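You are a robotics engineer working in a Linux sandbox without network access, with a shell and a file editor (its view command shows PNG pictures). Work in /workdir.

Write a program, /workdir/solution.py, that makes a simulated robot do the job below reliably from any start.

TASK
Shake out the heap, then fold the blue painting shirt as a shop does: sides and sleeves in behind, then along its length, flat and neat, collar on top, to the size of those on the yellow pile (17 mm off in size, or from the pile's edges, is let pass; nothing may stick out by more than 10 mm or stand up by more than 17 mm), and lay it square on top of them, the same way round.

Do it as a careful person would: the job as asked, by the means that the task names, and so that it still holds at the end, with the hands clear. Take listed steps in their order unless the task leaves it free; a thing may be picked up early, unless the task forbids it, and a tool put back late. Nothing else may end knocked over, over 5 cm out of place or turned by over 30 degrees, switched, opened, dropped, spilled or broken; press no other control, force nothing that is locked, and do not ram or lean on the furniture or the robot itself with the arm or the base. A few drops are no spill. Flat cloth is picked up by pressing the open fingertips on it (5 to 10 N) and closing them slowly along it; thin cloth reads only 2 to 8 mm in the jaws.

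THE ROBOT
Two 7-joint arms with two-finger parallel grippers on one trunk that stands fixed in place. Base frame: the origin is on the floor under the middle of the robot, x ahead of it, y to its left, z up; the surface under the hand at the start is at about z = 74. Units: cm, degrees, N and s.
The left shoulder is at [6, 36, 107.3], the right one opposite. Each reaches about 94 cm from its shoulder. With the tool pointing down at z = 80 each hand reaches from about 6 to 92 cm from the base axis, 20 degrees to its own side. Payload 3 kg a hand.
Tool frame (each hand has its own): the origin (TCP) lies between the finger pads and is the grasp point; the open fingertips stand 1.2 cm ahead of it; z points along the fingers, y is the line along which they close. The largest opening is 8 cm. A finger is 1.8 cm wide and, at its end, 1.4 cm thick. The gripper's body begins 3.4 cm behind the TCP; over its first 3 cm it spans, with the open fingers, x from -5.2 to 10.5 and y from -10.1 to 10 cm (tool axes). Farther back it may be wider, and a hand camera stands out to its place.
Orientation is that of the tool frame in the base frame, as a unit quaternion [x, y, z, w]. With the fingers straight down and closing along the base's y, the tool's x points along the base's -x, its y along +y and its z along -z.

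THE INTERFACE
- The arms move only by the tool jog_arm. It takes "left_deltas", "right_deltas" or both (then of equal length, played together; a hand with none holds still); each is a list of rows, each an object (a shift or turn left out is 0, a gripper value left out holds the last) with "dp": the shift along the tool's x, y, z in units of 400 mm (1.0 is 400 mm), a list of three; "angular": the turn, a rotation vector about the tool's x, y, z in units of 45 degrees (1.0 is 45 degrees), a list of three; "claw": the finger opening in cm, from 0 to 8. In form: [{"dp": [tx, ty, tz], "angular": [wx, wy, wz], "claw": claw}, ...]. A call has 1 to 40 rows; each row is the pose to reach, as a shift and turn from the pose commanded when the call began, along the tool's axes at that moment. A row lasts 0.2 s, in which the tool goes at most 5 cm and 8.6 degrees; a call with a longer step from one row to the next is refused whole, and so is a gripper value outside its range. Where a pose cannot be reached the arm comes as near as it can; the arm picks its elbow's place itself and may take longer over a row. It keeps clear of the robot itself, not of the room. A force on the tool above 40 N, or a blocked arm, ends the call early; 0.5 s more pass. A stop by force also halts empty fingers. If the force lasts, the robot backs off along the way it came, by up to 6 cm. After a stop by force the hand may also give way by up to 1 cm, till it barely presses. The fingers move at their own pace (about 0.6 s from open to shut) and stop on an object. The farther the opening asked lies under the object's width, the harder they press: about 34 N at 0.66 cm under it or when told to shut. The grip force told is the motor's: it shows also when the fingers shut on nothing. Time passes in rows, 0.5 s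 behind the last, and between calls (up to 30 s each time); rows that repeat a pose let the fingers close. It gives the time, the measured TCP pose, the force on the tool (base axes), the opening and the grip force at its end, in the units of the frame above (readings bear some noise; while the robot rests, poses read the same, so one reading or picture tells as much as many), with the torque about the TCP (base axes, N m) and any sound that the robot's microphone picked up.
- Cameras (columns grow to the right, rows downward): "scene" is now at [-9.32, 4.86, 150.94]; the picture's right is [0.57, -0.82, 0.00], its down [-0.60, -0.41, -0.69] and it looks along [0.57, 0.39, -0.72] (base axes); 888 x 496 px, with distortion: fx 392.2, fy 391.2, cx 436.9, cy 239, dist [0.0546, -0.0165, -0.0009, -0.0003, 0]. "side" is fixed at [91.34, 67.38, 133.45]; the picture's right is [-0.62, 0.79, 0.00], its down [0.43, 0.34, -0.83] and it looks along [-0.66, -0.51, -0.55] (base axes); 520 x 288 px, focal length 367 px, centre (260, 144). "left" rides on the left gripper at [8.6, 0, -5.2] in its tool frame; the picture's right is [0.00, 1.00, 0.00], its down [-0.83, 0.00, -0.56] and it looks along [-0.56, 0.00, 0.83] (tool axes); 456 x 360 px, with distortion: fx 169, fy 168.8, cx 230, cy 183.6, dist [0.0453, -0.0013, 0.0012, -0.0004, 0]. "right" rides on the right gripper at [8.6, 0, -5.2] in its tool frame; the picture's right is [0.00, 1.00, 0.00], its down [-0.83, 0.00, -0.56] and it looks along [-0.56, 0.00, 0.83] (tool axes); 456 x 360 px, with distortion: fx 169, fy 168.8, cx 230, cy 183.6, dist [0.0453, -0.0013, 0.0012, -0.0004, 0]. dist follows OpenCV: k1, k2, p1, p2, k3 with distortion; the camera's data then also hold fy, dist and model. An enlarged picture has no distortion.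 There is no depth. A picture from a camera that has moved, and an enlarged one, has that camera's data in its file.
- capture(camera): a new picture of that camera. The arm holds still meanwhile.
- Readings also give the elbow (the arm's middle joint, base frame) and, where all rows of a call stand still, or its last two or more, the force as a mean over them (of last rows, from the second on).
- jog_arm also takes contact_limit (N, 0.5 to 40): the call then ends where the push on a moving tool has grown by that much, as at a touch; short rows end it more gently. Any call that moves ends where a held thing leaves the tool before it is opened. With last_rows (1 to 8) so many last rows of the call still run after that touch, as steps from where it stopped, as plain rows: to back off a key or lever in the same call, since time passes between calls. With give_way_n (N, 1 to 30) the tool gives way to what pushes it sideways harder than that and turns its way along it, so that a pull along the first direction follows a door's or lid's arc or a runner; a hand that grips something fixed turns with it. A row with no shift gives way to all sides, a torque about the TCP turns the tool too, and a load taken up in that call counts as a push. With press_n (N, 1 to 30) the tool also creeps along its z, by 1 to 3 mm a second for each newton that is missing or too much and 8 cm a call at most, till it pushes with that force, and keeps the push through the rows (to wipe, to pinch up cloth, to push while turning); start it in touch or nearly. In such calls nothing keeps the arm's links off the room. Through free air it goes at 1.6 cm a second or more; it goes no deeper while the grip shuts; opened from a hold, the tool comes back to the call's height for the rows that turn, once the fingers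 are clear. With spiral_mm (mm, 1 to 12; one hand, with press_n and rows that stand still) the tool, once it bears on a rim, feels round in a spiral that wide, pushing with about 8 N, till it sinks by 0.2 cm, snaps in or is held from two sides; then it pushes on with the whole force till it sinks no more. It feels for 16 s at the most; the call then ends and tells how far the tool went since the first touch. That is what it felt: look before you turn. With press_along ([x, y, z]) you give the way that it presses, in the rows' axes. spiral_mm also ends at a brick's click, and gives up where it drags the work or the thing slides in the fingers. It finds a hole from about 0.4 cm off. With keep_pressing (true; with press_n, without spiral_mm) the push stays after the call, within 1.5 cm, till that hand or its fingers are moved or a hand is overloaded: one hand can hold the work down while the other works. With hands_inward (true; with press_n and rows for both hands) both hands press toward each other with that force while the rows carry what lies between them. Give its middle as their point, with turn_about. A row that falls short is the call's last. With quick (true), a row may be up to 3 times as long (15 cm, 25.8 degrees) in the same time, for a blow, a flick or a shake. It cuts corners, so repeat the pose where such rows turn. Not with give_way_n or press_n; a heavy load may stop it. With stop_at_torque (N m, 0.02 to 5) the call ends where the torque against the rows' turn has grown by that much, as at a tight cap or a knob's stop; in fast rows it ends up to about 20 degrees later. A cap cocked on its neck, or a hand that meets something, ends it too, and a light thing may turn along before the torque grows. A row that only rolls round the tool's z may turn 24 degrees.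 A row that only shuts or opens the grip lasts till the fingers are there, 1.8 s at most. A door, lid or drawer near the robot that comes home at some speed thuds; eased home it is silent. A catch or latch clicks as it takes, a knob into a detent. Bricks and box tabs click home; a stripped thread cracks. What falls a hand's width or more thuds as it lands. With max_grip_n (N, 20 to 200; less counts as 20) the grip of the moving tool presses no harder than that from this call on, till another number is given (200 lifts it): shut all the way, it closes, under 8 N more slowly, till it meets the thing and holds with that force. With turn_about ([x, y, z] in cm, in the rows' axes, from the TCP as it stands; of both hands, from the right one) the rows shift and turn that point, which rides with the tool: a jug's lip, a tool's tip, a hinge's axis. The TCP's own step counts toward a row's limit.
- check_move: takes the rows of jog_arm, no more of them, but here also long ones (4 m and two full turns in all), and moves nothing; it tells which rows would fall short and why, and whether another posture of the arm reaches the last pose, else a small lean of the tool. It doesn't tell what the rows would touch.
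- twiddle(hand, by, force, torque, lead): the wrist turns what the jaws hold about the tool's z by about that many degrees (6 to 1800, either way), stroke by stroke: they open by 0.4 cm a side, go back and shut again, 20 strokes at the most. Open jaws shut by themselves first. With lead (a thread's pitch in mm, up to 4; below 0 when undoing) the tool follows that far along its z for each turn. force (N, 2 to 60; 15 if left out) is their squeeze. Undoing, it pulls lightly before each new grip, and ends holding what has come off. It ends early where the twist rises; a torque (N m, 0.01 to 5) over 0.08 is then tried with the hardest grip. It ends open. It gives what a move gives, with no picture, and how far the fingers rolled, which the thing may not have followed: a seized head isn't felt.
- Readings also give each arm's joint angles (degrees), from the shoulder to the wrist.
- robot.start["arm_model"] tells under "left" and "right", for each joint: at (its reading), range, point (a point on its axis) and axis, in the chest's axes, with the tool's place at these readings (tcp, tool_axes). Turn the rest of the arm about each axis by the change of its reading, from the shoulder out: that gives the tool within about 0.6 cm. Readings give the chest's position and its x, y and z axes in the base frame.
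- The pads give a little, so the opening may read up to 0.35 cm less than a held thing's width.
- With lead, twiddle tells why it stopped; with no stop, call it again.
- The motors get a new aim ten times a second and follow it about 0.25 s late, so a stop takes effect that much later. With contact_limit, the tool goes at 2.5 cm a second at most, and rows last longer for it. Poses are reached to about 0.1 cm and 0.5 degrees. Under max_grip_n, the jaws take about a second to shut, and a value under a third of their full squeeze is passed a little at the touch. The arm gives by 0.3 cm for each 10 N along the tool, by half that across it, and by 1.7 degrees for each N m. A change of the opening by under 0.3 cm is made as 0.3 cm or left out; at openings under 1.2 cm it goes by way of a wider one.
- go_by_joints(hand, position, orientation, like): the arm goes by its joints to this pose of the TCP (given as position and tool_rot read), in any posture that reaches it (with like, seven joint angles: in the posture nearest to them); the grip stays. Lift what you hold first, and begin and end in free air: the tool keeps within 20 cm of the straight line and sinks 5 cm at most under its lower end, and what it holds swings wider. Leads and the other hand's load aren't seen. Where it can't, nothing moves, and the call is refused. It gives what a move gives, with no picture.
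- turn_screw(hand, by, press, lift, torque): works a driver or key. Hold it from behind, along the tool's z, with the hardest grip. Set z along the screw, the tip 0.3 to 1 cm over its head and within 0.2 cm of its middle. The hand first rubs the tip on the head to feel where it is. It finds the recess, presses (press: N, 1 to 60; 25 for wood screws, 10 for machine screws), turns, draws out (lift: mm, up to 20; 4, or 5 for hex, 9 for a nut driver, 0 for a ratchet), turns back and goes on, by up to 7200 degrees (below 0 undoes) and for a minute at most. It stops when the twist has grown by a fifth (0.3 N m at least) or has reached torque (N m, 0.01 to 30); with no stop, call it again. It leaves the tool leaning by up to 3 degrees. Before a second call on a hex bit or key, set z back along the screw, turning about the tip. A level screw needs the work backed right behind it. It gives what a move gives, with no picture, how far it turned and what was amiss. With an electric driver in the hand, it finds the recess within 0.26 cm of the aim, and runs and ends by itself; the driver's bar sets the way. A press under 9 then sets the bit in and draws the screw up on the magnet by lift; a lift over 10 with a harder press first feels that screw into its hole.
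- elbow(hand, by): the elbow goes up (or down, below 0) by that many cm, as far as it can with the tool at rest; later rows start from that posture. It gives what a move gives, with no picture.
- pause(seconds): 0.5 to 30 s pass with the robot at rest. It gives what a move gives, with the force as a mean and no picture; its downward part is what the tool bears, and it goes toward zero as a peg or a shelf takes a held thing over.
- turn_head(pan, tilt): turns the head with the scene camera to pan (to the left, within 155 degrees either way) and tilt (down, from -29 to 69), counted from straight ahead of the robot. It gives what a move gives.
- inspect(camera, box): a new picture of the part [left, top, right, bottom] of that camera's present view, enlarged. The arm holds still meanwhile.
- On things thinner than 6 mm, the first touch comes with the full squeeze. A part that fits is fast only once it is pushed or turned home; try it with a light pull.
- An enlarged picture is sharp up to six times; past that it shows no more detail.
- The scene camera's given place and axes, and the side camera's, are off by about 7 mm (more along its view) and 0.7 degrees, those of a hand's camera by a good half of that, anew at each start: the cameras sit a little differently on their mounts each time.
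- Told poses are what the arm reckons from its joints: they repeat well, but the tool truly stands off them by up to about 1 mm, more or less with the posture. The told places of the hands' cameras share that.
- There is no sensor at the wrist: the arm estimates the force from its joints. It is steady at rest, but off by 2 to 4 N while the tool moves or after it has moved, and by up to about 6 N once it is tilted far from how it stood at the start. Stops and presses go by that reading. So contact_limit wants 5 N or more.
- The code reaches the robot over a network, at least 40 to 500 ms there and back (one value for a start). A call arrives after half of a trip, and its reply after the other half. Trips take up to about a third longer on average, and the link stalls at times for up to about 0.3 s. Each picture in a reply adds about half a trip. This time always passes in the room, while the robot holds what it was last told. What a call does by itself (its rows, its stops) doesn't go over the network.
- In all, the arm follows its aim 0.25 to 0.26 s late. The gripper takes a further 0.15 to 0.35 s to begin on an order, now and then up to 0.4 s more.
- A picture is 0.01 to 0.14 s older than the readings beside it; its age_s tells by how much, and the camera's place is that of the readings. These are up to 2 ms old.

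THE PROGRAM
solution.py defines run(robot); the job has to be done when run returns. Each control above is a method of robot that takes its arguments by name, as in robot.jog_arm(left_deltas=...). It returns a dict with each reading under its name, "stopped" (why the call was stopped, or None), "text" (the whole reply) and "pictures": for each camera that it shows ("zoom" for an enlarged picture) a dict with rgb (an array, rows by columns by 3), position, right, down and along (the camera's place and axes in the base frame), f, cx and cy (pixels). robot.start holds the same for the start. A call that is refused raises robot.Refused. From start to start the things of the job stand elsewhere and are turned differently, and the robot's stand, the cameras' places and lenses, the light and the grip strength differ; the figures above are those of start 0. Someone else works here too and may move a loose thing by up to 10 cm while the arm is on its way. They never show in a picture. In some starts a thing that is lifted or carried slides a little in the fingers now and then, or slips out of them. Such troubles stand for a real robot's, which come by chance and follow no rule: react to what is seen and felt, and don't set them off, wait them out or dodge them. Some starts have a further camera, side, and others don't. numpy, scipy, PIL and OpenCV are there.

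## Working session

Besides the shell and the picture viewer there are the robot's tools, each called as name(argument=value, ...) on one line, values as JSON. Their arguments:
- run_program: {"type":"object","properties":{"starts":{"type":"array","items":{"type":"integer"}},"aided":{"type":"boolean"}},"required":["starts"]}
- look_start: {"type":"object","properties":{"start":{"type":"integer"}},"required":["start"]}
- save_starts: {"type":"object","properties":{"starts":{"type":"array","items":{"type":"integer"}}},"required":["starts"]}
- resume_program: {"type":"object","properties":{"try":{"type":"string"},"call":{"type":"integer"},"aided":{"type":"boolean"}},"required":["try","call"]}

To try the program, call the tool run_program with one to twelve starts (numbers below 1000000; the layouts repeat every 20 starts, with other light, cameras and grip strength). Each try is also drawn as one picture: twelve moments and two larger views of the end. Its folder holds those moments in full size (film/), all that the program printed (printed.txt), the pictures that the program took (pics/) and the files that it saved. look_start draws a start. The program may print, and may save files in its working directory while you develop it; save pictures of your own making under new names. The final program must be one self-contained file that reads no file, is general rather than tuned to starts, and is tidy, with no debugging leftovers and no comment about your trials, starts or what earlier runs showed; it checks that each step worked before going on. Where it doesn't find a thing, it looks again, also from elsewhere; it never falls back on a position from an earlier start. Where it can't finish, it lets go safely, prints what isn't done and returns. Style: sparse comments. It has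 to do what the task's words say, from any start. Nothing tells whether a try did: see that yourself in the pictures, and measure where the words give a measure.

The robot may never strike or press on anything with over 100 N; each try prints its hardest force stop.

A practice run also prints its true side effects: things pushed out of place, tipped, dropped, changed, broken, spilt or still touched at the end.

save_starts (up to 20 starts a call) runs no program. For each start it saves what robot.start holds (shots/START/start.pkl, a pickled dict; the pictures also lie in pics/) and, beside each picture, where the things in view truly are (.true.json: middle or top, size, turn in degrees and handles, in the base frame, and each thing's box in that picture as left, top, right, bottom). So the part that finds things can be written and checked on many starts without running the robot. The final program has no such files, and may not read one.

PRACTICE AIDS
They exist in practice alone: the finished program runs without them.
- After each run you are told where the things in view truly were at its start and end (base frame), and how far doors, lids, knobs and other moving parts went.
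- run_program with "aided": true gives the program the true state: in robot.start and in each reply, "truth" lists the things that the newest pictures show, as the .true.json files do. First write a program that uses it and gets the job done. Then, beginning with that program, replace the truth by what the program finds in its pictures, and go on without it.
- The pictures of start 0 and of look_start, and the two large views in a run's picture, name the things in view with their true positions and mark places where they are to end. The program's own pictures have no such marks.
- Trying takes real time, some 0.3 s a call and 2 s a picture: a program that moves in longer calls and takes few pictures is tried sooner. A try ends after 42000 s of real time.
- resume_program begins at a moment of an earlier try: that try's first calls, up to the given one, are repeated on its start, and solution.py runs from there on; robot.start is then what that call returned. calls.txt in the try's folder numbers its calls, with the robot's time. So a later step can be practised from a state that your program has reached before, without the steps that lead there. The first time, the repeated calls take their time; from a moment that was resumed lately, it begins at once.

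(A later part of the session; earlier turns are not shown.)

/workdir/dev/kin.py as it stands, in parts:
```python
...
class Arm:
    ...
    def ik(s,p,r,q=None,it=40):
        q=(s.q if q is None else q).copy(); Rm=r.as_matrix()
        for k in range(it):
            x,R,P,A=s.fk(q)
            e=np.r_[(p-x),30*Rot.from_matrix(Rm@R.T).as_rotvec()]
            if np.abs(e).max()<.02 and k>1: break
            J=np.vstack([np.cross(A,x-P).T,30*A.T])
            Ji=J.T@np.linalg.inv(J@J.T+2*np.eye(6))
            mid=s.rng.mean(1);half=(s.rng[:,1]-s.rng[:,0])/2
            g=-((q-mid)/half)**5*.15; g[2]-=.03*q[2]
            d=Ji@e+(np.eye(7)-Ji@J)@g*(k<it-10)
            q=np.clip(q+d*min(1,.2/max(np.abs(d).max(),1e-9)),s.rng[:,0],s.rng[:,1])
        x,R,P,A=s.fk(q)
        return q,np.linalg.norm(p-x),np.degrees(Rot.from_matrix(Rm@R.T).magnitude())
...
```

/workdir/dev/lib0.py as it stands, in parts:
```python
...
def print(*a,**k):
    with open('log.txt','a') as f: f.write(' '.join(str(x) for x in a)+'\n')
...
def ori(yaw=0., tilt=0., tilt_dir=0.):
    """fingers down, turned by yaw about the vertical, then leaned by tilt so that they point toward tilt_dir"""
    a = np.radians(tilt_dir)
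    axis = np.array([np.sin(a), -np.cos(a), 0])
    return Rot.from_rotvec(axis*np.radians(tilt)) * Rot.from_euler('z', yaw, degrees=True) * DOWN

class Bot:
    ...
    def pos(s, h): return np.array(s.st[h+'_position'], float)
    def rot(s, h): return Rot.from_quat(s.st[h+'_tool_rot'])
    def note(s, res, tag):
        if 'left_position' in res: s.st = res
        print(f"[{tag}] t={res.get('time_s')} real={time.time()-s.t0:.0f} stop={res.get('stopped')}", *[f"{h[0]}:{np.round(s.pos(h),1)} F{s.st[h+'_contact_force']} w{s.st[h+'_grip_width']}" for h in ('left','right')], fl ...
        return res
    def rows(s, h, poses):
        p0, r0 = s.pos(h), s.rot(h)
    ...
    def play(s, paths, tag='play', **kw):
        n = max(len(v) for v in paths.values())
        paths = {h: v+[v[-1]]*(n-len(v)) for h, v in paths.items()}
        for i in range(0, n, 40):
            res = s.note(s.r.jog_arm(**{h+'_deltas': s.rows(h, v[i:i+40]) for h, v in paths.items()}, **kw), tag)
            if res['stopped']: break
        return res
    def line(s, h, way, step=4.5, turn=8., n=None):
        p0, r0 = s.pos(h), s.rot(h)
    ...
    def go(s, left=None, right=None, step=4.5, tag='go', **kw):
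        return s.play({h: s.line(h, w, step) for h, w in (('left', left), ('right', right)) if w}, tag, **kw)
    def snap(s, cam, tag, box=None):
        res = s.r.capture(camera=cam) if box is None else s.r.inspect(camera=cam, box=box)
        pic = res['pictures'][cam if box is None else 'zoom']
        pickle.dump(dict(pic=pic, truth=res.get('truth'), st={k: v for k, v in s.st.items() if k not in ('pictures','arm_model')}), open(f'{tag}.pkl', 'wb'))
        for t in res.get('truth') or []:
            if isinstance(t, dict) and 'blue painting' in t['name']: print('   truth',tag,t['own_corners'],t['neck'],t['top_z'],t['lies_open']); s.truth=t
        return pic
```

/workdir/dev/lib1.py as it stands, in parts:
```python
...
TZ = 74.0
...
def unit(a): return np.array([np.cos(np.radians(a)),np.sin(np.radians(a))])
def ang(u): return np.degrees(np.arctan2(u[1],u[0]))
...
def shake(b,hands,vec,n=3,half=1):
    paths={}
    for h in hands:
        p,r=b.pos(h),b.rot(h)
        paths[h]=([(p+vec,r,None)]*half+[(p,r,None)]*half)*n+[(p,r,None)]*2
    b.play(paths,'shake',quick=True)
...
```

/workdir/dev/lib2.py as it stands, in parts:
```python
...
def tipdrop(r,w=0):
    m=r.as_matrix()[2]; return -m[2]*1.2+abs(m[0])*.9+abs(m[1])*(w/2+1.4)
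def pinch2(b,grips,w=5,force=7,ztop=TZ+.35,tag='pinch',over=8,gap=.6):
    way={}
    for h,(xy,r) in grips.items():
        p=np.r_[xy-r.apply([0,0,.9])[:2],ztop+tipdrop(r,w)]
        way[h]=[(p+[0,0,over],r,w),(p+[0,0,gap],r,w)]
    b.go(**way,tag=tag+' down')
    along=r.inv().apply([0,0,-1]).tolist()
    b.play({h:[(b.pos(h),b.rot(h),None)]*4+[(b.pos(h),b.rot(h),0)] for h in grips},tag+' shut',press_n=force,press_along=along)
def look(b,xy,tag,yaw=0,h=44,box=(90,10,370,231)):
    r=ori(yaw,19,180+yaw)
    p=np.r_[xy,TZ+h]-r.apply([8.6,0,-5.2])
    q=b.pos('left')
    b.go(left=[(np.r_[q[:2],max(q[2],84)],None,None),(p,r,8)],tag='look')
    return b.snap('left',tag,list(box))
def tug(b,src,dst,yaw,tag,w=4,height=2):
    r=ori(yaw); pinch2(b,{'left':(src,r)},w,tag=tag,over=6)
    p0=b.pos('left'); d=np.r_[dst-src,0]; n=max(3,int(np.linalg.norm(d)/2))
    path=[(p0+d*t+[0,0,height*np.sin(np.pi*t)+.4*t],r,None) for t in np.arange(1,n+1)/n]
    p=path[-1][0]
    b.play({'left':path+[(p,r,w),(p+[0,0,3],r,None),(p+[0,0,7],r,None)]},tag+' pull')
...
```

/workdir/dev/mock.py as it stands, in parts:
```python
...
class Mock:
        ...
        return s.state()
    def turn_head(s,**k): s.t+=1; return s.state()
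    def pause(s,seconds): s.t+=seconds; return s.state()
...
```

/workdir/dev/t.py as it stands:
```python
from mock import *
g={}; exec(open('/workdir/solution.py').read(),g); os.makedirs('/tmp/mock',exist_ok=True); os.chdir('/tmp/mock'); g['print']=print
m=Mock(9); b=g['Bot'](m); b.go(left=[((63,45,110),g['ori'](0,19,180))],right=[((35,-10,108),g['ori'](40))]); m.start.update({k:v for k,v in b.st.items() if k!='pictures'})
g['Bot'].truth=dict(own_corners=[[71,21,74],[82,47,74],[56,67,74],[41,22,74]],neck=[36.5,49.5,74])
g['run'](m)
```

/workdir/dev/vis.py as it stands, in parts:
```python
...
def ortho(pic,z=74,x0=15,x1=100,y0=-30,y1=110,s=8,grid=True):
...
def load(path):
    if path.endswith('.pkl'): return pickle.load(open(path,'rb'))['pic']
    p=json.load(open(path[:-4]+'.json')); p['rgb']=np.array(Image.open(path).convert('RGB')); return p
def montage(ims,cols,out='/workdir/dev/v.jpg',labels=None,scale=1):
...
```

View /workdir/dev/v.jpg

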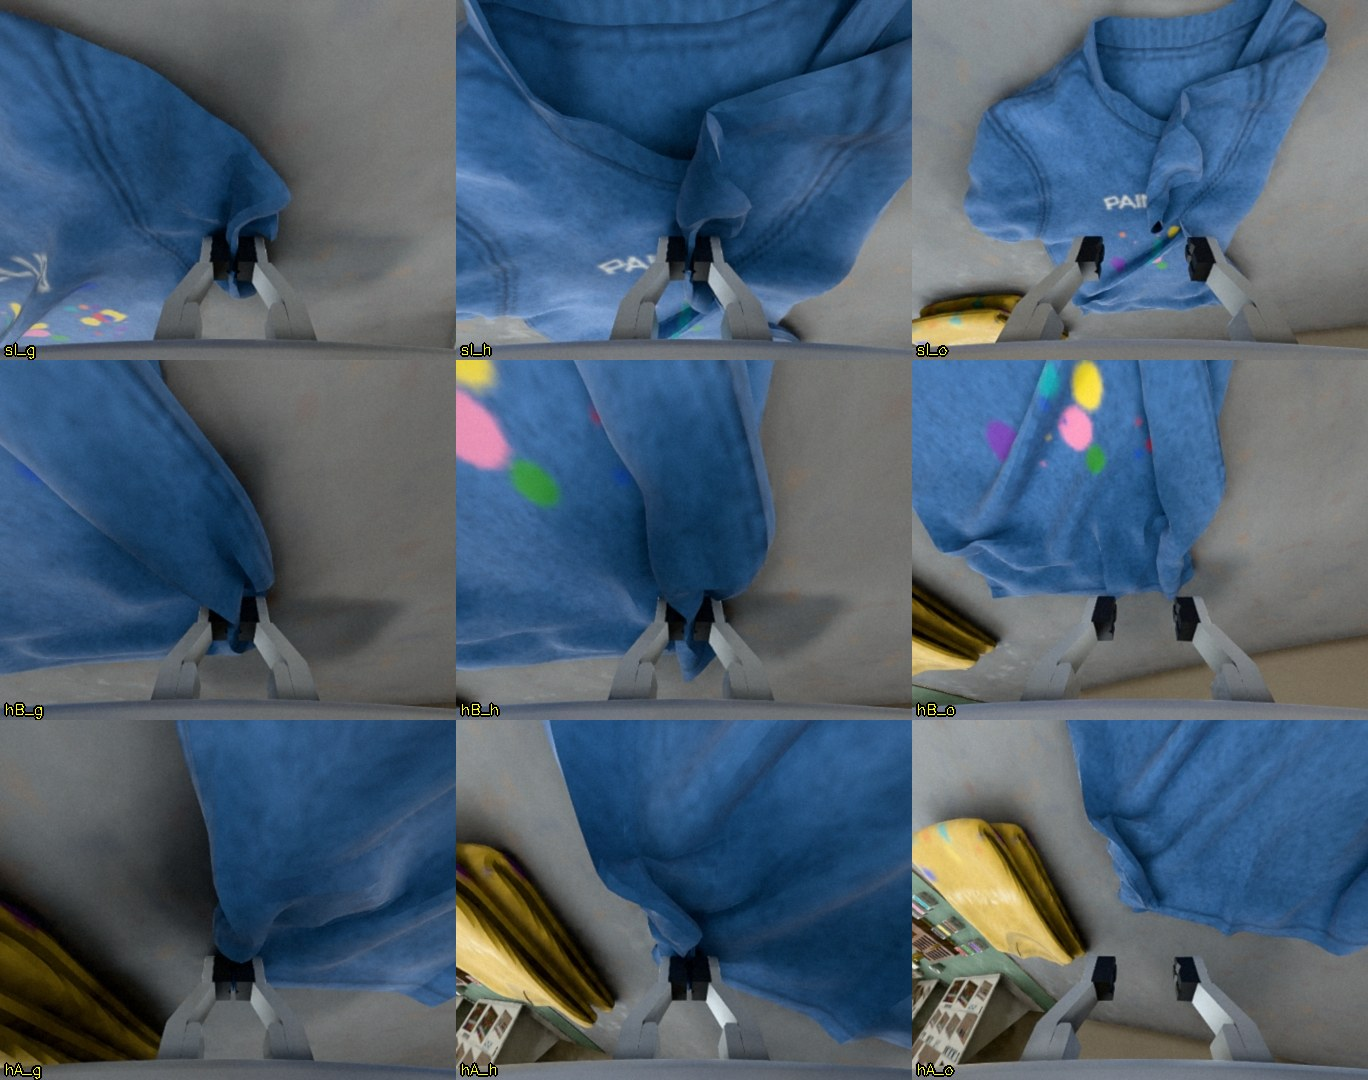

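```bash
cd /workdir/dev; cat > chain.py <<'E'
import numpy as np, cv2
from PIL import Image
def sim(rows,L=42,drag=0.,mu=.5,Lg=1.1,N=28,T=None,start=None):
    """rows: (s,z) hand poses each 0.2 s; z above the table; returns frames each 0.1 s"""
    rows=np.array(rows,float); dt=.002; h=L/N; g=981
    T=T or len(rows)*.2+.6; t=np.arange(0,T,dt)
    H=np.c_[[np.interp(t,np.arange(len(rows))*.2,rows[:,i]) for i in (0,1)]].T
    k=np.ones(60)/60; H=np.c_[[np.convolve(np.r_[np.full(59,H[0,i]),H[:,i]],k,'valid') for i in (0,1)]].T
    X=H[0]+np.c_[np.zeros(N+1),-np.arange(N+1)*h] if start is None else start.copy(); V=X*0; out=[]
    w=np.ones(N+1); w[0]=0
    for i in range(len(t)):
        c=np.zeros_like(X); c[1:-1]=X[2:]-2*X[1:-1]+X[:-2]
        f=np.zeros_like(X); f[2:]-=c[1:-1]; f[1:-1]+=2*c[1:-1]; f[:-2]-=c[1:-1]
        tg=np.gradient(X,axis=0); tg/=np.linalg.norm(tg,axis=1)[:,None]+1e-9; n=tg[:,::-1]*[1,-1]; vn=(V*n).sum(1)[:,None]
        V+=dt*(f*g*Lg**3/h**4+[0,-g]-drag*n*vn*np.abs(vn)-.3*V)
        Y=X+V*dt; Y[0]=H[i]
        pen=np.maximum(-Y[:,1],0); on=pen>0; Y[on,1]=0
        dx=Y[on,0]-X[on,0]; Y[on,0]-=np.sign(dx)*np.minimum(np.abs(dx),mu*pen[on])
        for it in range(2):
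            E=Y[1:]-Y[:-1]; l=np.linalg.norm(E,axis=1); E/=l[:,None]
            A=np.diag(w[1:]+w[:-1]+1e-4); o=-(E[1:]*E[:-1]).sum(1); A+=np.diag(o,1)+np.diag(o,-1)
            lam=np.linalg.solve(A,l-h)[:,None]*E; Y[:-1]+=lam*w[:-1,None]; Y[1:]-=lam
        Y[:,1]=np.maximum(Y[:,1],0); V=(Y-X)/dt; X=Y
        if i%50==0: out.append(X.copy())
    return out
def draw(frames,s=5,x0=-25,x1=75,zmax=55):
    im=np.full((int(zmax*s)+10,int((x1-x0)*s),3),255,np.uint8)
    for x in range(-20,x1,10): cv2.line(im,(int((x-x0)*s),0),(int((x-x0)*s),im.shape[0]),(225,225,225) if x else (120,120,120))
    for k,X in enumerate(frames):
        c=k/len(frames); cv2.polylines(im,[np.c_[(X[:,0]-x0)*s,(zmax-X[:,1])*s].astype(np.int32)],False,(int(255*c),0,int(255*(1-c))),2 if k==len(frames)-1 else 1,cv2.LINE_AA)
    return im
if __name__=='__main__':
    from vis import montage
    def lin(a,b,n): return [tuple(np.array(a)+(np.array(b)-a)*t) for t in np.arange(1,n+1)/n]
    P={'A':[(8,47),(8,47),(20,47),(33,46),(34,40),(31,30)]+lin((31,30),(0,1),8),
       'B':[(8,47),(8,47),(17,47),(26,46),(34,43),(33,33)]+lin((33,33),(0,1),9),
       'C':[(20,47),(20,47),(10,47),(6,47),(14,47),(27,46),(34,42),(33,32)]+lin((33,32),(0,1),9)}
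    ims=[];lab=[]
    for k,r in P.items():
        for dr in (0,.03,.1):
            F=sim(r,drag=dr); first=next((X[-1,0] for X in F if X[-1,1]<.3),None)
            ims.append(draw(F)); lab.append(f'{k} drag{dr} first {first:.0f} end {F[-1][-1,0]:.1f}')
    montage(ims,3,labels=lab)
E
time python3 chain.py
```

```text
real	0m4.375s
user	0m4.296s
sys	0m0.081s
```

View /workdir/dev/v.jpg

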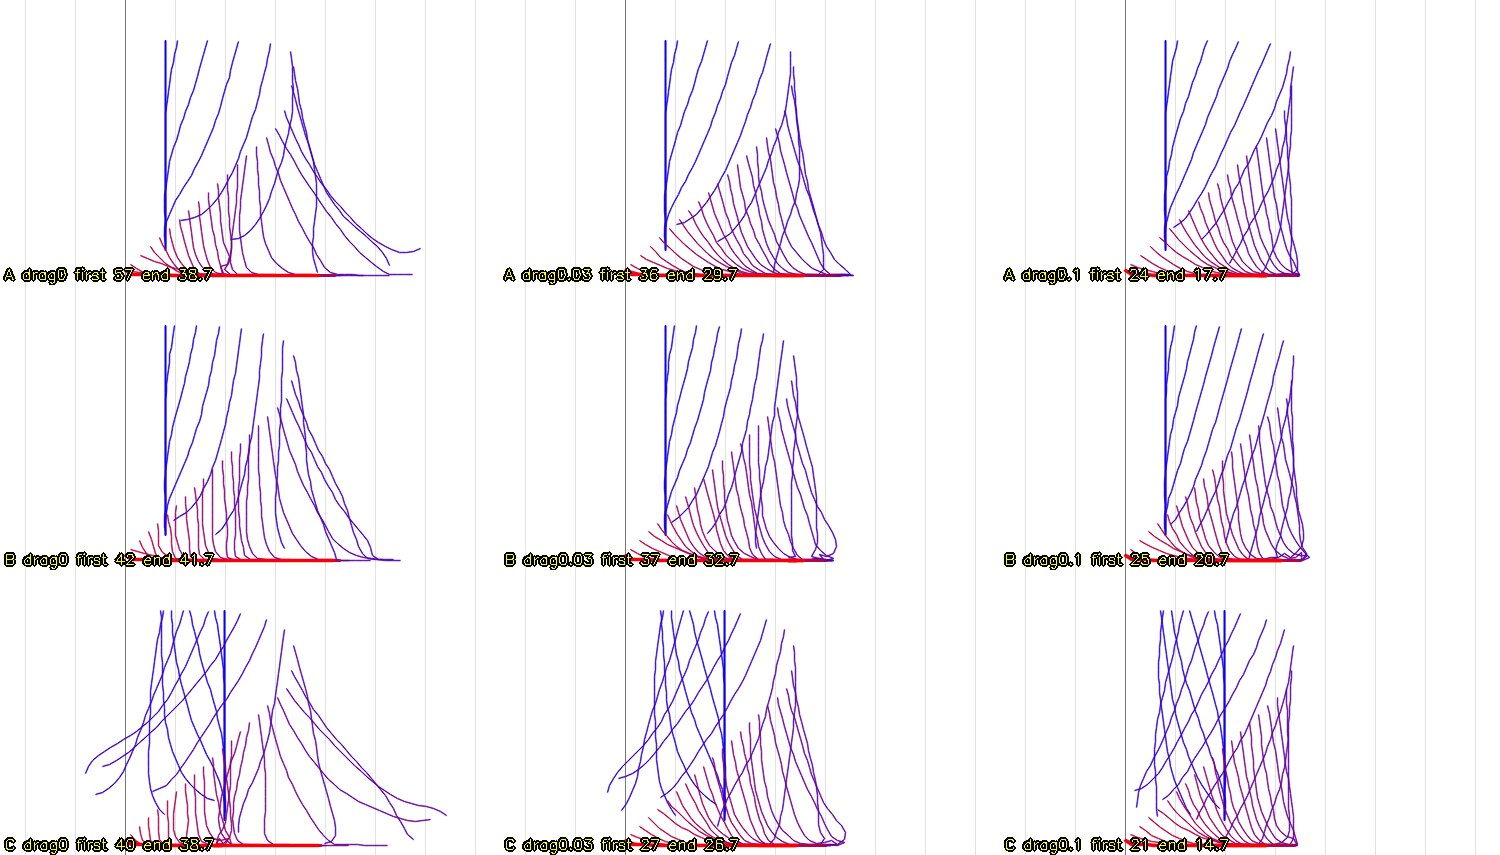

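```bash
cd /workdir/dev; cat >> lib2.py <<'E'
def probe(b,tag,**poses):
    try:
        res=b.r.check_move(**{h+'_deltas':b.rows(h,[(p,r,None) for p,r in v]) for h,v in poses.items()})
        print('PROBE',tag,'|',res['text'][:700].replace('\n',' / '))
    except Exception as e: print('PROBE',tag,'ERR',e)
def lean(r,tilt,toward): return Rot.from_rotvec(np.r_[unit(toward-90),0]*np.radians(tilt))*r
def lin(a,b,n): return [np.array(a,float)+(np.array(b,float)-a)*t for t in np.arange(1,n+1)/n]
E
python3 - <<'E'
s=open('/workdir/dev/lib0.py').read()
s=s.replace("        return res\n    def rows","        for l in res.get('text','').split('\\n'):\n            if any(w in l for w in ('short','reach','clear','slip','left the')): print('    !',l[:200])\n        return res\n    def rows")
open('/workdir/dev/lib0.py','w').write(s)
E
cat > r3.py <<'E'
def run(robot):
    b=Bot(robot); P=lambda *a:np.array(a,float)
    for D in (19,17,15):
        for nm,rl,rr in (('out20',ori(-90,20,-90),ori(90,20,90)),('Rin35',ori(-90,20,-90),ori(260,35,90)),('in35',ori(90,35,-90),ori(260,35,90))):
            probe(b,f'mid D{D} {nm}',left=[(P(56,55,95),rl),(P(56,26+D,95),rl),(P(56,26+D,76),rl)],right=[(P(50,15,95),ori(150) if nm!='out20' else rr),(P(56,26,95),rr),(P(56,26,76),rr)])
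    for nm,R,L,ph in (('A0',(38.5,37.3),(75,29.5),-12),('A1',(43.4,20),(79,33),20),('B',(37,37.7),(72.7,50.7),20)):
        for t in (0,20):
            rr=ori(ph,t,ph); rl=ori(ph)
            probe(b,f'side {nm} t{t}',left=[(P(*L,100),rl),(P(*L,76),rl),(P(*L,76),rl),(P(*L,91),rl)],right=[(P(35,10,100),rr),(P(*R,90),rr),(P(*R,76),rr),(P(*R,91),rr)])
    pl,pr=P(77.4,45.0),P(66.7,24.6); a=ang(pl-pr)
    b.go(right=[((45,8,100),ori(140)),((58,18,95),ori(a+180,30,a))],left=[((70,48,98),ori(a-180))])
    pinch2(b,{'left':(pl,ori(a-180)),'right':(pr,ori(a+180,30,a))},w=4,over=10)
    b.snap('left','gl'); b.snap('right','gr')
    if min(b.st['left_grip_width'],b.st['right_grip_width'])<.1: return
    W=24.3; phi=-12; d=unit(phi); E=P(36,33.5)
    def hold(s,z,tr,out,a=phi+90):
        p=E+d*s
        return dict(right=(np.r_[p,TZ+z],lean(ori(a+180,tr,a),out*.6,phi),None),left=(np.r_[p+unit(a)*W,TZ+z],lean(ori(a-180),out,phi),None))
    def both(*hs,**kw):
        W_={h:[b.line(h,[x[h] for x in hs[:1]],n=1)] for h in ('left','right')}
        b.play({h:b.line(h,[x[h] for x in hs],n=kw.pop('n',None) or 8) for h in ('left','right')},'both',**kw)
    both(hold(22,22,30,10,72),hold(8,48,35,25))
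    b.snap('scene','hang',[200,20,650,300])
    seq=[(8,48),(17,48),(26,48),(33,47),(33,42),(32,33)]+lin((32,33),(0,2.2),9)
    k=np.r_[np.ones(6),np.linspace(1,0,10)[1:]]
    b.play({h:[hold(s,z,20+15*f,25*f)[h] for (s,z),f in zip(seq,k)] for h in ('left','right')},'fling',quick=True)
    b.snap('scene','laid',[200,120,650,400])
    b.play({h:[(b.pos(h),b.rot(h),4),(b.pos(h)+np.r_[-d*1.5,0],b.rot(h),4),(b.pos(h)+np.r_[-d*3,0],b.rot(h),4),(b.pos(h)+np.r_[-d*3,4],b.rot(h),4),(b.pos(h)+np.r_[-d*3,8],b.rot(h),4)] for h in ('left','right')},'open')
    b.go(right=[((35,25,95),None,8),((35,-5,105),ori(120),8)],left=[(b.pos('left')+[0,0,12],None,8),((55,50,105),ori(-40),8)])
    look(b,(58,43),'flat',h=46)
E
cat lib0.py lib1.py lib2.py r3.py > ../solution.py
cat >> mock.py <<'E'
E
sed -i "s/    def turn_head/    def check_move(s,**k): return {'text':''}\n    def turn_head/" mock.py; python3 t.py 2>&1 | grep -v PROBE | cut -c1-200
```

```text
[go] t=2.1 real=0 stop=None l:[ 63.  45. 110.] F[0, 0, 0] w8 r:[ 35. -10. 108.] F[0, 0, 0] w8
[go] t=8.2 real=0 stop=None l:[70. 48. 98.] F[0, 0, 0] w8 r:[58. 18. 95.] F[0, 0, 0] w8
[pinch down] t=10.3 real=0 stop=None l:[77.4 45.  76.2] F[0, 0, 0] w4.0 r:[66.5 24.2 76.4] F[0, 0, 0] w4.0
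[pinch shut] t=12.0 real=0 stop=None l:[77.4 45.  76.2] F[0, 0, 0] w0.4 r:[66.5 24.2 76.4] F[0, 0, 0] w0.4
[both] t=16.5 real=0 stop=None l:[ 48.9  55.6 122. ] F[0, 0, 0] w0.4 r:[ 43.8  31.8 122. ] F[0, 0, 0] w0.4
   !!! SHORT {'right': (np.float64(1.3), np.float64(7.2), 3, [38.0, 62.0, 32.0, 18.0, -22.0, 64.0, -209.0])}
[fling] t=20.5 real=0 stop=None l:[41.1 57.3 76.2] F[0, 0, 0] w0.4 r:[36.  33.5 76.2] F[0, 0, 0] w0.4
[open] t=22.5 real=1 stop=None l:[38.1 57.9 84.2] F[0, 0, 0] w4.0 r:[33.1 34.1 84.2] F[0, 0, 0] w4.0
[go] t=27.6 real=1 stop=None l:[ 55.  50. 105.] F[0, 0, 0] w8.0 r:[ 35.  -5. 105.] F[0, 0, 0] w8.0
[look] t=29.7 real=1 stop=None l:[ 64.4  43.  112.3] F[0, 0, 0] w8.0 r:[ 35.  -5. 105.] F[0, 0, 0] w8.0
```

```bash
cd /workdir/dev; sed -i 's/ori(a+180,30,a)/ori(a+165,30,a)/g; s/ori(a+180,tr,a)/ori(a+160,tr,a)/' r3.py; cat lib0.py lib1.py lib2.py r3.py > ../solution.py; python3 t.py 2>&1 | grep -v PROBE | cut -c1-200
```

```text
[go] t=2.1 real=0 stop=None l:[ 63.  45. 110.] F[0, 0, 0] w8 r:[ 35. -10. 108.] F[0, 0, 0] w8
[go] t=7.8 real=0 stop=None l:[70. 48. 98.] F[0, 0, 0] w8 r:[58. 18. 95.] F[0, 0, 0] w8
[pinch down] t=9.9 real=0 stop=None l:[77.4 45.  76.2] F[0, 0, 0] w4.0 r:[66.5 24.2 76.9] F[0, 0, 0] w4.0
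[pinch shut] t=11.6 real=0 stop=None l:[77.4 45.  76.2] F[0, 0, 0] w0.4 r:[66.5 24.2 76.9] F[0, 0, 0] w0.4
[both] t=16.1 real=0 stop=None l:[ 48.9  55.6 122. ] F[0, 0, 0] w0.4 r:[ 43.8  31.8 122. ] F[0, 0, 0] w0.4
   !!! SHORT {'right': (np.float64(49.9), np.float64(83.0), 5, [60.0, 99.0, 17.0, 6.0, -10.0, 116.0, -208.0])}
[fling] t=20.1 real=1 stop=None l:[41.1 57.3 76.2] F[0, 0, 0] w0.4 r:[22.7 27.  70.2] F[0, 0, 0] w0.4
   !!! SHORT {'right': (np.float64(8.2), np.float64(13.6), 4, [77.0, 99.0, 5.0, 6.0, -1.0, 122.0, -176.0])}
[open] t=22.1 real=1 stop=None l:[38.1 57.9 84.2] F[0, 0, 0] w4.0 r:[17.9 23.  71.7] F[0, 0, 0] w4.0
   !!! SHORT {'right': (np.float64(18.5), np.float64(52.1), 12, [59.0, 99.0, 5.0, 6.0, 7.0, 162.0, -141.0])}
[go] t=27.8 real=1 stop=None l:[ 55.  50. 105.] F[0, 0, 0] w8.0 r:[42.4 -2.8 92. ] F[0, 0, 0] w8.0
[look] t=29.9 real=1 stop=None l:[ 64.4  43.  112.3] F[0, 0, 0] w8.0 r:[42.4 -2.8 92. ] F[0, 0, 0] w8.0
```

resume_program(try="004_start9", call=55, aided=true)

```text
start 9: the program ran to its end; ended at 131 s after 28 calls; force stops 0; side effects: none; picture: runs/006_start9/film.png
truly, at the start (base frame, cm): blue painting shirt middle [56.6, 37.8, 77.0], its own corners (two of the hem, then the upper outer ends) [[63.7, 38.6, 74.2], [58.2, 37.9, 74.1], [53.0, 47.9, 74.1], [62.6, 30.2, 74.1]], the middle of its top edge [48.0, 40.4, 74.4], 20% lying open; folded yellow painting shirt middle [68.7, 7.2, 77.1], turned -106.0 degrees
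truly, at the end (base frame, cm): blue painting shirt middle [72.9, 43.7, 76.1], its own corners (two of the hem, then the upper outer ends) [[70.5, 28.5, 75.0], [77.5, 41.0, 77.1], [81.2, 53.7, 74.1], [62.6, 30.8, 74.1]], the middle of its top edge [73.9, 46.4, 74.2], 26% lying open; orange paint pan middle [54.0, -19.5, 74.7], turned -89.0 degrees; beige paint pan middle [54.0, -24.7, 74.7], turned -87.0 degrees; blue paint pan middle [54.0, -29.9, 74.7], turned -94.0 degrees; pink paint pan middle [60.5, -24.7, 74.7], turned -93.0 degrees
```

```bash
cd /workdir/runs/006*; cat log.txt | cut -c1-420; cd /workdir/dev;  python3 -c "
from vis import *
R='/workdir/runs/006_start9/'
ims=[load(R+t+'.pkl')['rgb'] for t in ('hang','laid')]+[ortho(load(R+'flat.pkl'),74.4,28,88,5,75,10),np.hstack([load(R+t+'.pkl')['rgb'] for t in ('gl','gr')])]
montage(ims,2)
"
```

```text
PROBE mid D19 out20 | every row is in reach
PROBE mid D19 Rin35 | every row is in reach
PROBE mid D19 in35 | every row is in reach
PROBE mid D17 out20 | every row is in reach
PROBE mid D17 Rin35 | every row is in reach
PROBE mid D17 in35 | every row is in reach
PROBE mid D15 out20 | every row is in reach
PROBE mid D15 Rin35 | every row is in reach
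PROBE mid D15 in35 | every row is in reach
PROBE side A0 t0 | every row is in reach
PROBE side A0 t20 | left hand would fall short: row 2 (row 2: the arm would meet the other arm; short by 10.1 cm and 0.0 degrees; another posture of the arm reaches the last pose) / right hand would fall short: row 2 (row 2: the arm would meet the other arm; short by 12.4 cm and 0.0 degrees; no clear posture reaches the last pose from here; it does with the tool turned by [14.0, -3.0, 5.0] degrees about the base axes
PROBE side A1 t0 | every row is in reach
PROBE side A1 t20 | every row is in reach
PROBE side B t0 | every row is in reach
PROBE side B t20 | every row is in reach
[go] t=104.0 real=29 stop=None l:[69.9 47.9 98. ] F[-0.4, 0.7, -0.1] w8.0 r:[58.1 17.9 94.9] F[-0.7, 0.3, 0.9] w8.0
[pinch down] t=106.2 real=46 stop=None l:[77.5 45.  76.2] F[-1.3, 1.5, 2.2] w4.0 r:[66.4 24.2 76.9] F[-0.6, -0.3, 0.6] w3.99
[pinch shut] t=112.5 real=225 stop=None l:[77.4 44.5 75.7] F[-1.5, 1.3, 7.8] w0.32 r:[66.4 24.2 75.8] F[-0.5, 1.3, 6.0] w0.27
   truth gl [[67.3, 25.0, 74.3], [76.2, 45.3, 74.0], [57.7, 59.1, 74.5], [42.8, 33.3, 74.5]] [36.5, 49.5, 74.6] 77.8 0.74
   truth gr [[67.3, 25.0, 74.3], [76.2, 45.3, 74.0], [57.7, 59.1, 74.5], [42.8, 33.3, 74.5]] [36.5, 49.5, 74.6] 77.8 0.74
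[both] t=116.6 real=329 stop=None l:[ 49.1  55.4 121.8] F[1.0, 0.8, 0.1] w0.3 r:[ 44.1  31.6 121.8] F[0.0, 0.9, 0.5] w0.27
   truth hang [[45.2, 32.7, 120.1], [50.1, 54.1, 119.6], [51.1, 57.4, 85.6], [41.0, 31.3, 88.0]] [42.3, 44.5, 79.0] 122.3 0.22
[fling] t=118.8 real=372 stop=None l:[ 73.4  50.4 121.1] F[-0.7, 2.3, -0.1] w0.3 r:[ 65.4  27.3 121.5] F[-1.0, 0.1, 1.6] w0.27
    ! right hand out of reach, approached as far as the arm can: row 4 (row 4: the arm is stretched; short by 2.9 cm and 0.0 degrees)
   truth laid [[66.5, 28.3, 119.8], [74.0, 49.2, 118.8], [74.4, 51.5, 84.8], [62.8, 28.2, 87.6]] [64.4, 40.4, 78.4] 122.0 0.23
[open] t=122.3 real=416 stop=None l:[ 70.4  51.1 129.1] F[-2.0, 1.7, 1.2] w4.0 r:[ 62.4  27.8 125.6] F[-0.9, 1.4, 1.4] w3.98
    ! right hand out of reach, approached as far as the arm can: row 5 (row 5: the arm is stretched; short by 3.9 cm and 0.0 degrees)
[go] t=128.6 real=429 stop=None l:[ 55.   50.  104.9] F[-1.2, 0.1, 1.1] w8.0 r:[ 35.1  -5.  105. ] F[-0.2, -0.1, 0.0] w7.96
[look] t=130.5 real=435 stop=None l:[ 64.4  43.  112.3] F[-2.1, 1.0, -0.9] w8.0 r:[ 35.  -5. 105.] F[-2.1, -0.1, -0.2] w7.96
   truth flat [[70.5, 28.5, 75.0], [77.5, 41.0, 77.1], [81.2, 53.7, 74.1], [62.6, 30.8, 74.1]] [73.9, 46.4, 74.2] 81.6 0.26
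```

View /workdir/dev/v.jpg

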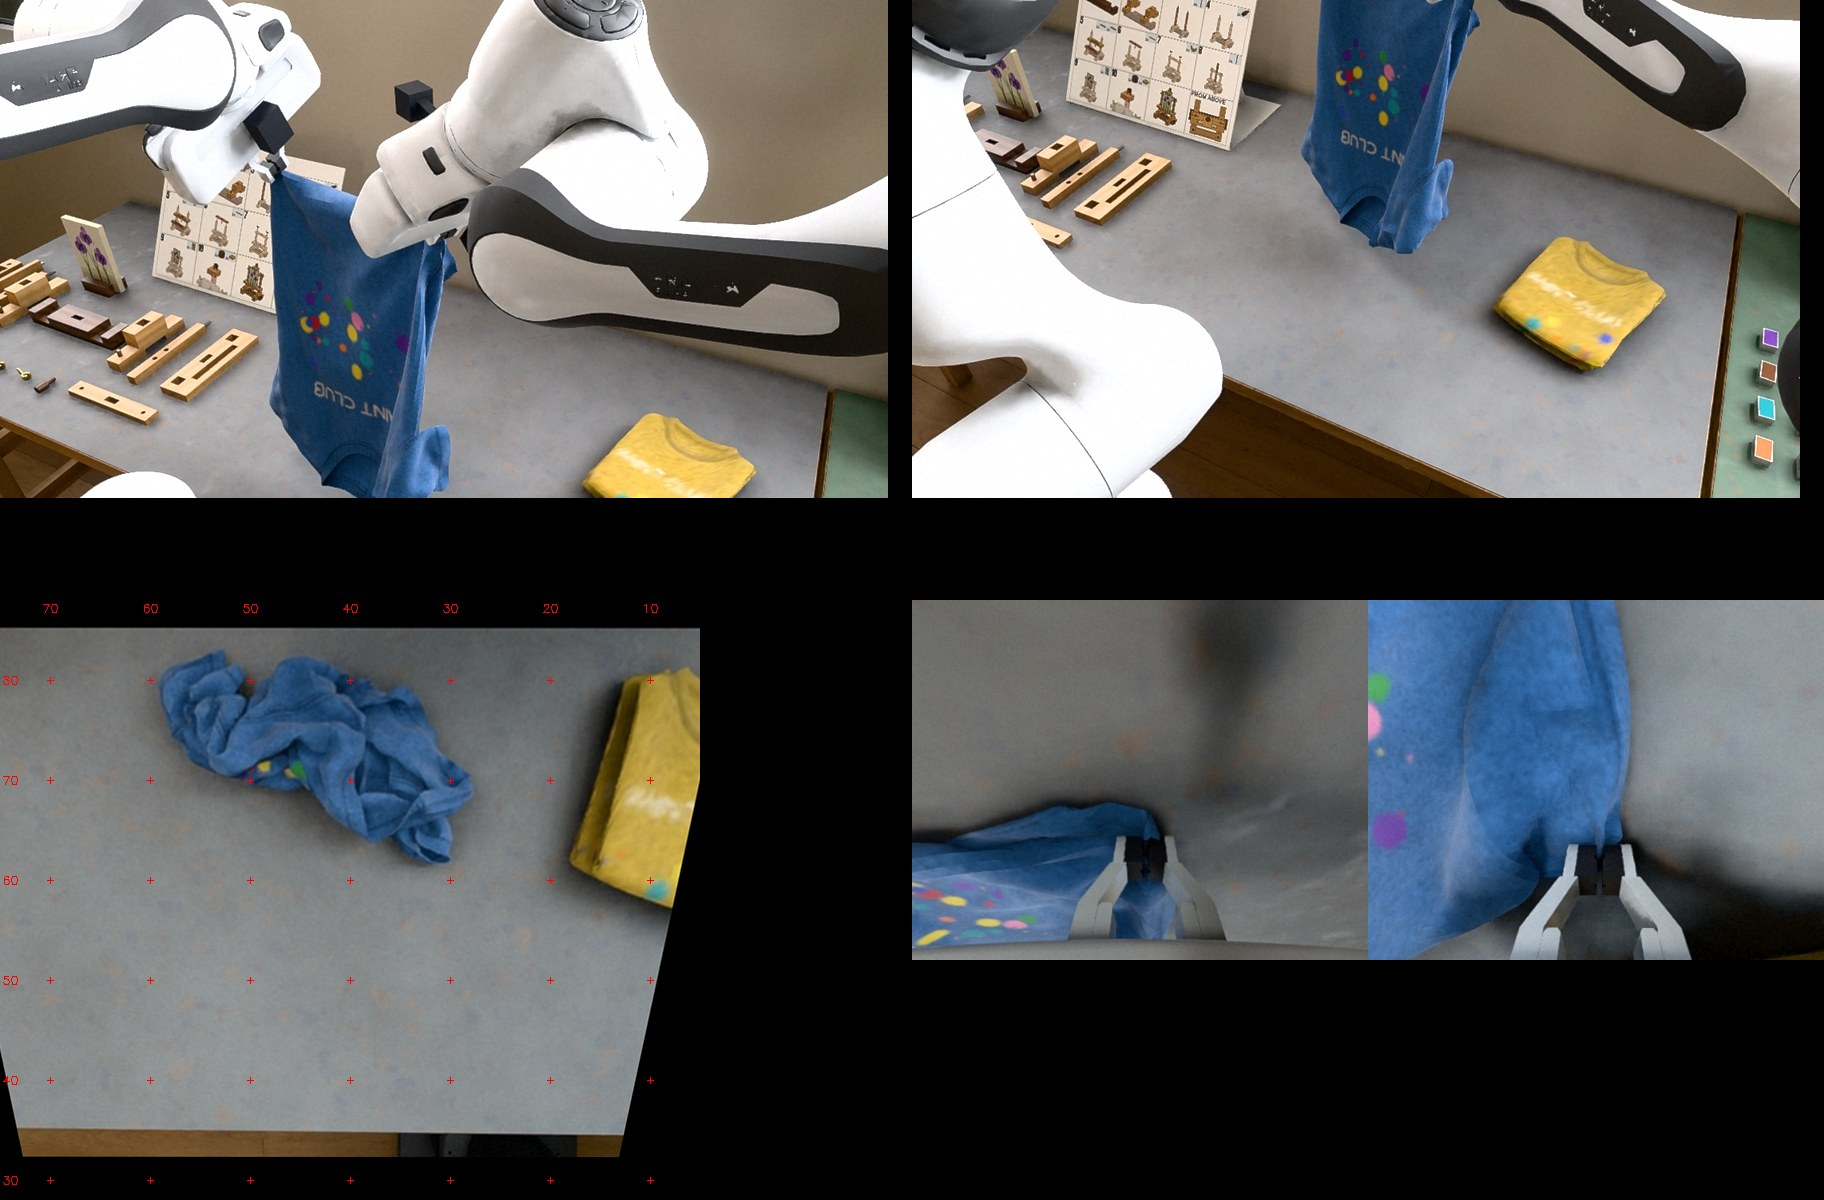

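```bash
cd /workdir/dev; python3 -c "
from vis import *
ims=[ortho(load(f'/workdir/runs/003_start{k}/t3z.pkl'),74.4,32,68,8,58,17) for k in (9,5)]
montage(ims,2)
"
```

```text
(no output)
```

View /workdir/dev/v.jpg

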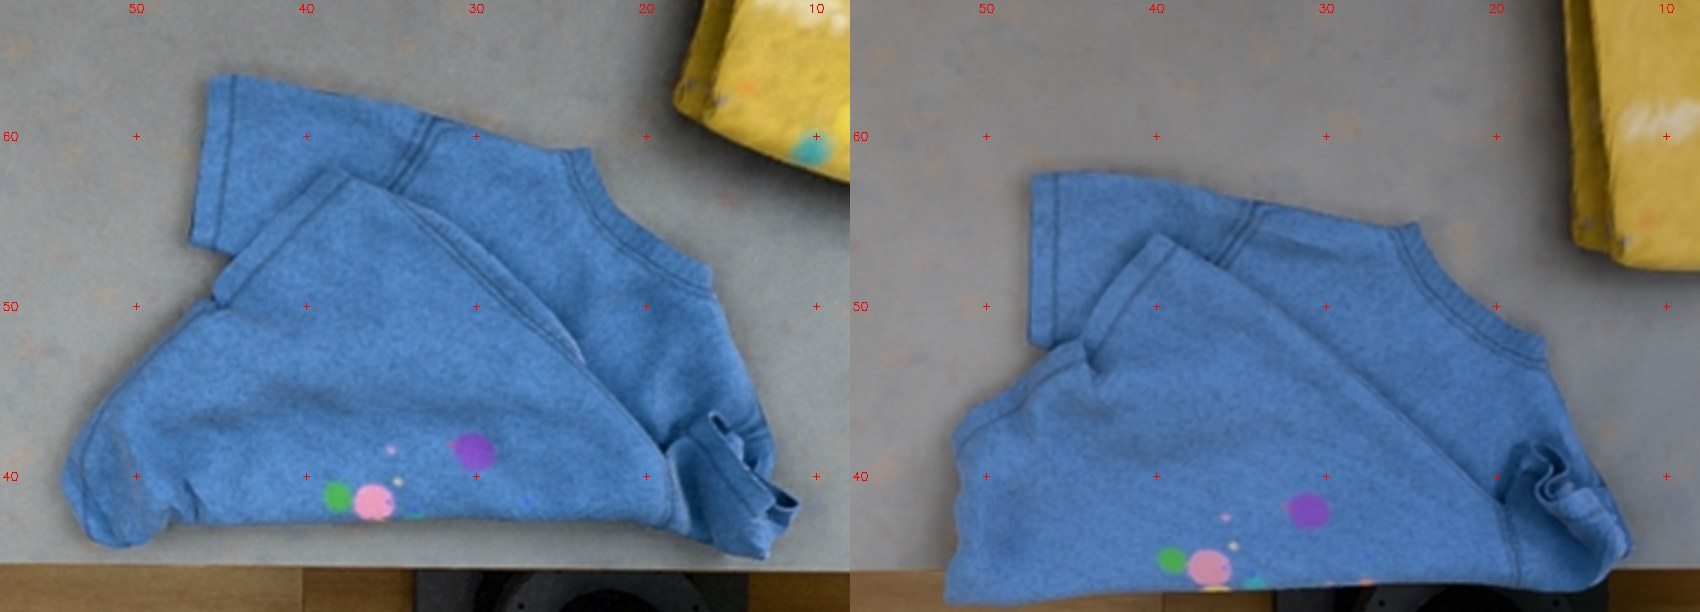

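```bash
cd /workdir/dev; python3 - <<'E'
s=open('lib0.py').read()
s=s.replace("""        for i in range(0, n, 40):
""","""        for i in range(0, n, 40):
            if len(paths)>1 and 'press_n' not in kw:
                t=s.r.check_move(**{h+'_deltas': s.rows(h, v[i:i+40]) for h, v in paths.items()})['text']
                if 'short' in t: print('CHECK',tag,t); raise SystemError(t)
""")
open('lib0.py','w').write(s)
s=open('kin.py').read()
s=s.replace("Ji=J.T@np.linalg.inv(J@J.T+2*np.eye(6))","Ji=J.T@np.linalg.inv(J@J.T+(2+e@e)*np.eye(6)); Jn=np.linalg.pinv(J)").replace("(np.eye(7)-Ji@J)","(np.eye(7)-Jn@J)")
open('kin.py','w').write(s)
E
cat >> lib2.py <<'E'
def P(*a): return np.array(a,float)
def pair(b,keys,tag,step=4.,**kw):
    """keys: list of {hand:(p,r)}; both hands move in step"""
    paths={h:[] for h in keys[0]}; cur={h:(b.pos(h),b.rot(h)) for h in paths}
    for k in keys:
        n=int(np.ceil(max(max(np.linalg.norm(k[h][0]-cur[h][0])/k.get('step',step),np.degrees((cur[h][1].inv()*k[h][1]).magnitude())/8) for h in paths))) or 1
        for h in paths:
            sl=Slerp([0,1],Rot.concatenate([cur[h][1],k[h][1]]))
            paths[h]+=[(cur[h][0]+(k[h][0]-cur[h][0])*t,sl(t),None) for t in np.arange(1,n+1)/n]; cur[h]=k[h]
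    return b.play(paths,tag,**kw)
def release(b,hands,sweep,w=4,up=8,tag='open'):
    paths={}
    for h in hands:
        p,r=b.pos(h),b.rot(h); p=p+[0,0,tipdrop(r,w)-tipdrop(r,.5)]; s=np.r_[sweep,0]
        paths[h]=[(p,r,w),(p+s/2,r,w),(p+s,r,w),(p+s+[0,0,up/2],r,w),(p+s+[0,0,up],r,w)]
    b.play(paths,tag)
def park_right(b): return [(b.pos('right')+[-2,-4,10],None,8),((35,-5,100),ori(20),8)]
def side_fold(b,hem,sh,out,hem2,sh2,height,inward,tag,tr=0,w=3.5):
    psi=ang(sh-hem)
    pinch2(b,{'left':(sh,ori(psi)),'right':(hem,ori(psi,tr,psi))},w=w,over=9,tag=tag)
    b.snap('left',tag+'_gl'); b.snap('right',tag+'_gr')
    if min(b.st['left_grip_width'],b.st['right_grip_width'])<.1: raise SystemError('empty')
    D=np.linalg.norm(sh-hem)+.6; psi2=ang(sh2-hem2); o1=unit(psi+90*out); o2=unit(psi2+90*out)
    def hold(p,psi,z,t=0,tR=tr):
        return dict(right=(np.r_[p,TZ+1.2+z],lean(ori(psi,tR,psi),t,psi-90*out)),left=(np.r_[p+unit(psi)*D,TZ+1.2+z],lean(ori(psi),min(t,20),psi-90*out)))
    mid=(psi+psi2)/2; top=hem2-o2*inward
    pair(b,[hold(hem,psi,3),hold((hem+top)/2,mid,height*.7,20*(out<0)),hold(top,psi2,height,45*(out<0))],tag+' up')
    b.snap('scene',tag+'_up',[200,100,650,380]); b.snap('left',tag+'_ul')
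    pair(b,[hold(hem2-o2*6,psi2,4.5,20),dict(hold(hem2,psi2,1.3,20),step=2)],tag+' lay',step=3)
    b.snap('left',tag+'_hl'); b.snap('right',tag+'_hr')
    release(b,('left','right'),o2*2,w)
    b.snap('left',tag+'_ol'); b.snap('right',tag+'_or')
E
cat > r4.py <<'E'
def run(robot):
    b=Bot(robot)
    pl,pr=P(59.8,31.6),P(44.6,14.7); a=ang(pl-pr)
    b.go(left=[((58,42,100),ori(-70))])
    pinch2(b,{'left':(pl,ori(a-180,15,a+180)),'right':(pr,ori(a,15,a))},w=4,over=10)
    if min(b.st['left_grip_width'],b.st['right_grip_width'])<.1: return
    W=23.2
    def hold(pr,z,a,tr,out=0):
        return dict(right=(np.r_[pr,z],lean(ori(a,tr,a),out,a-90)),left=(np.r_[np.array(pr)+unit(a)*W,z],lean(ori(a-180,10,a+180),out,a-90)))
    pair(b,[hold(pr+[0,6],100,a+12,15),hold((44,26),122,80,20,10)],'lift')
    shake(b,['left','right'],np.array([0,0,-10.]),2,1)
    b.snap('scene','hang',[200,20,650,300])
    pair(b,[hold((29,29),120,85,20,0),hold((29,29),106,85,20,0),hold((52,27.5),84,85,20,12),hold((64,26.5),76.8,85,20,15)],'lay')
    b.snap('scene','laid',[200,120,650,400])
    release(b,('left','right'),P(0,0),4,5)
    b.go(right=park_right(b),left=[(b.pos('left')+[0,0,10],None,8),((58,45,105),ori(-20),8)])
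    look(b,(56,42),'flat0')
    n=np.array(b.truth['neck'][:2]); C=np.array(b.truth['own_corners'])[:,:2]
    if b.truth['lies_open']<.6: return
    s=n-[1.5,0]
    tug(b,s,P(79.5,s[1]),-90,'neck',height=1.5)
    look(b,(60,42),'flat')
E
cat lib0.py lib1.py lib2.py r4.py > ../solution.py
cat > t.py <<'E'
from mock import *
g={}; exec(open('/workdir/solution.py').read(),g); os.makedirs('/tmp/mock',exist_ok=True); os.chdir('/tmp/mock'); g['print']=print
m=Mock(9); b=g['Bot'](m); b.go(left=[((63,45,110),g['ori'](0,19,180))],right=[((35,-10,108),g['ori'](40))]); m.start.update({k:v for k,v in b.st.items() if k!='pictures'})
g['Bot'].truth=dict(own_corners=[[37,28,74],[39,55,74],[66,17,74],[68,60,74]],neck=[68,38,74],lies_open=.9)
g['run'](m)
E
python3 t.py 2>&1 | cut -c1-200
```

```text
[go] t=2.1 real=0 stop=None l:[ 63.  45. 110.] F[0, 0, 0] w8 r:[ 35. -10. 108.] F[0, 0, 0] w8
[go] t=4.8 real=0 stop=None l:[ 58.  42. 100.] F[0, 0, 0] w8 r:[ 35. -10. 108.] F[0, 0, 0] w8
[pinch down] t=7.7 real=0 stop=None l:[60.  31.8 76.3] F[0, 0, 0] w4.0 r:[44.4 14.5 76.3] F[0, 0, 0] w4.0
[pinch shut] t=9.4 real=0 stop=None l:[60.  31.8 76.3] F[0, 0, 0] w0.4 r:[44.4 14.5 76.3] F[0, 0, 0] w0.4
[lift] t=12.9 real=0 stop=None l:[ 48.   48.8 122. ] F[0, 0, 0] w0.4 r:[ 44.  26. 122.] F[0, 0, 0] w0.4
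[shake] t=14.8 real=0 stop=None l:[ 48.   48.8 122. ] F[0, 0, 0] w0.4 r:[ 44.  26. 122.] F[0, 0, 0] w0.4
[lay] t=20.0 real=0 stop=None l:[66.  49.6 76.8] F[0, 0, 0] w0.4 r:[64.  26.5 76.8] F[0, 0, 0] w0.4
[open] t=22.0 real=0 stop=None l:[66.  49.6 82.3] F[0, 0, 0] w4.0 r:[64.  26.5 82.3] F[0, 0, 0] w4.0
[go] t=25.3 real=0 stop=None l:[ 58.  45. 105.] F[0, 0, 0] w8.0 r:[ 35.  -5. 100.] F[0, 0, 0] w8.0
[look] t=27.0 real=1 stop=None l:[ 62.4  42.  110.3] F[0, 0, 0] w8.0 r:[ 35.  -5. 100.] F[0, 0, 0] w8.0
[neck down] t=30.8 real=1 stop=None l:[66.5 38.  76.2] F[0, 0, 0] w4.0 r:[ 35.  -5. 100.] F[0, 0, 0] w8.0
[neck shut] t=32.5 real=1 stop=None l:[66.5 38.  76.2] F[0, 0, 0] w0.4 r:[ 35.  -5. 100.] F[0, 0, 0] w8.0
[neck pull] t=35.0 real=1 stop=None l:[79.5 38.  83.6] F[0, 0, 0] w4.0 r:[ 35.  -5. 100.] F[0, 0, 0] w8.0
[look] t=38.3 real=1 stop=None l:[ 66.4  42.  110.3] F[0, 0, 0] w8.0 r:[ 35.  -5. 100.] F[0, 0, 0] w8.0
```

resume_program(try="003_start9", call=39, aided=true)

```text
start 9: the program ran to its end; ended at 110 s after 23 calls; force stops 0; side effects: none; picture: runs/007_start9/film.png
truly, at the start (base frame, cm): blue painting shirt middle [56.6, 37.8, 77.0], its own corners (two of the hem, then the upper outer ends) [[63.7, 38.6, 74.2], [58.2, 37.9, 74.1], [53.0, 47.9, 74.1], [62.6, 30.2, 74.1]], the middle of its top edge [48.0, 40.4, 74.4], 20% lying open; folded yellow painting shirt middle [68.7, 7.2, 77.1], turned -106.0 degrees
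truly, at the end (base frame, cm): blue painting shirt middle [61.2, 38.9, 74.5], its own corners (two of the hem, then the upper outer ends) [[38.1, 25.9, 75.2], [40.0, 54.4, 75.0], [69.5, 51.2, 74.1], [67.9, 28.9, 76.1]], the middle of its top edge [80.3, 37.6, 74.7], 86% lying open; orange paint pan middle [54.0, -19.5, 74.7], turned -89.0 degrees; beige paint pan middle [54.0, -24.7, 74.7], turned -87.0 degrees; teal paint pan middle [60.5, -19.5, 74.7], turned -86.0 degrees; blue paint pan middle [54.0, -29.9, 74.7], turned -94.0 degrees; pink paint pan middle [60.5, -24.7, 74.7], turned -93.0 degrees; folded yellow painting shirt middle [69.1, 7.0, 77.1], turned -106.0 degrees; brown paint pan middle [67.0, -19.5, 74.7], turned -92.0 degrees; grey paint pan middle [60.5, -29.9, 74.7], turned -91.0 degrees; folded yellow painting shirt middle [69.9, 7.1, 75.0], turned -109.0 degrees
```

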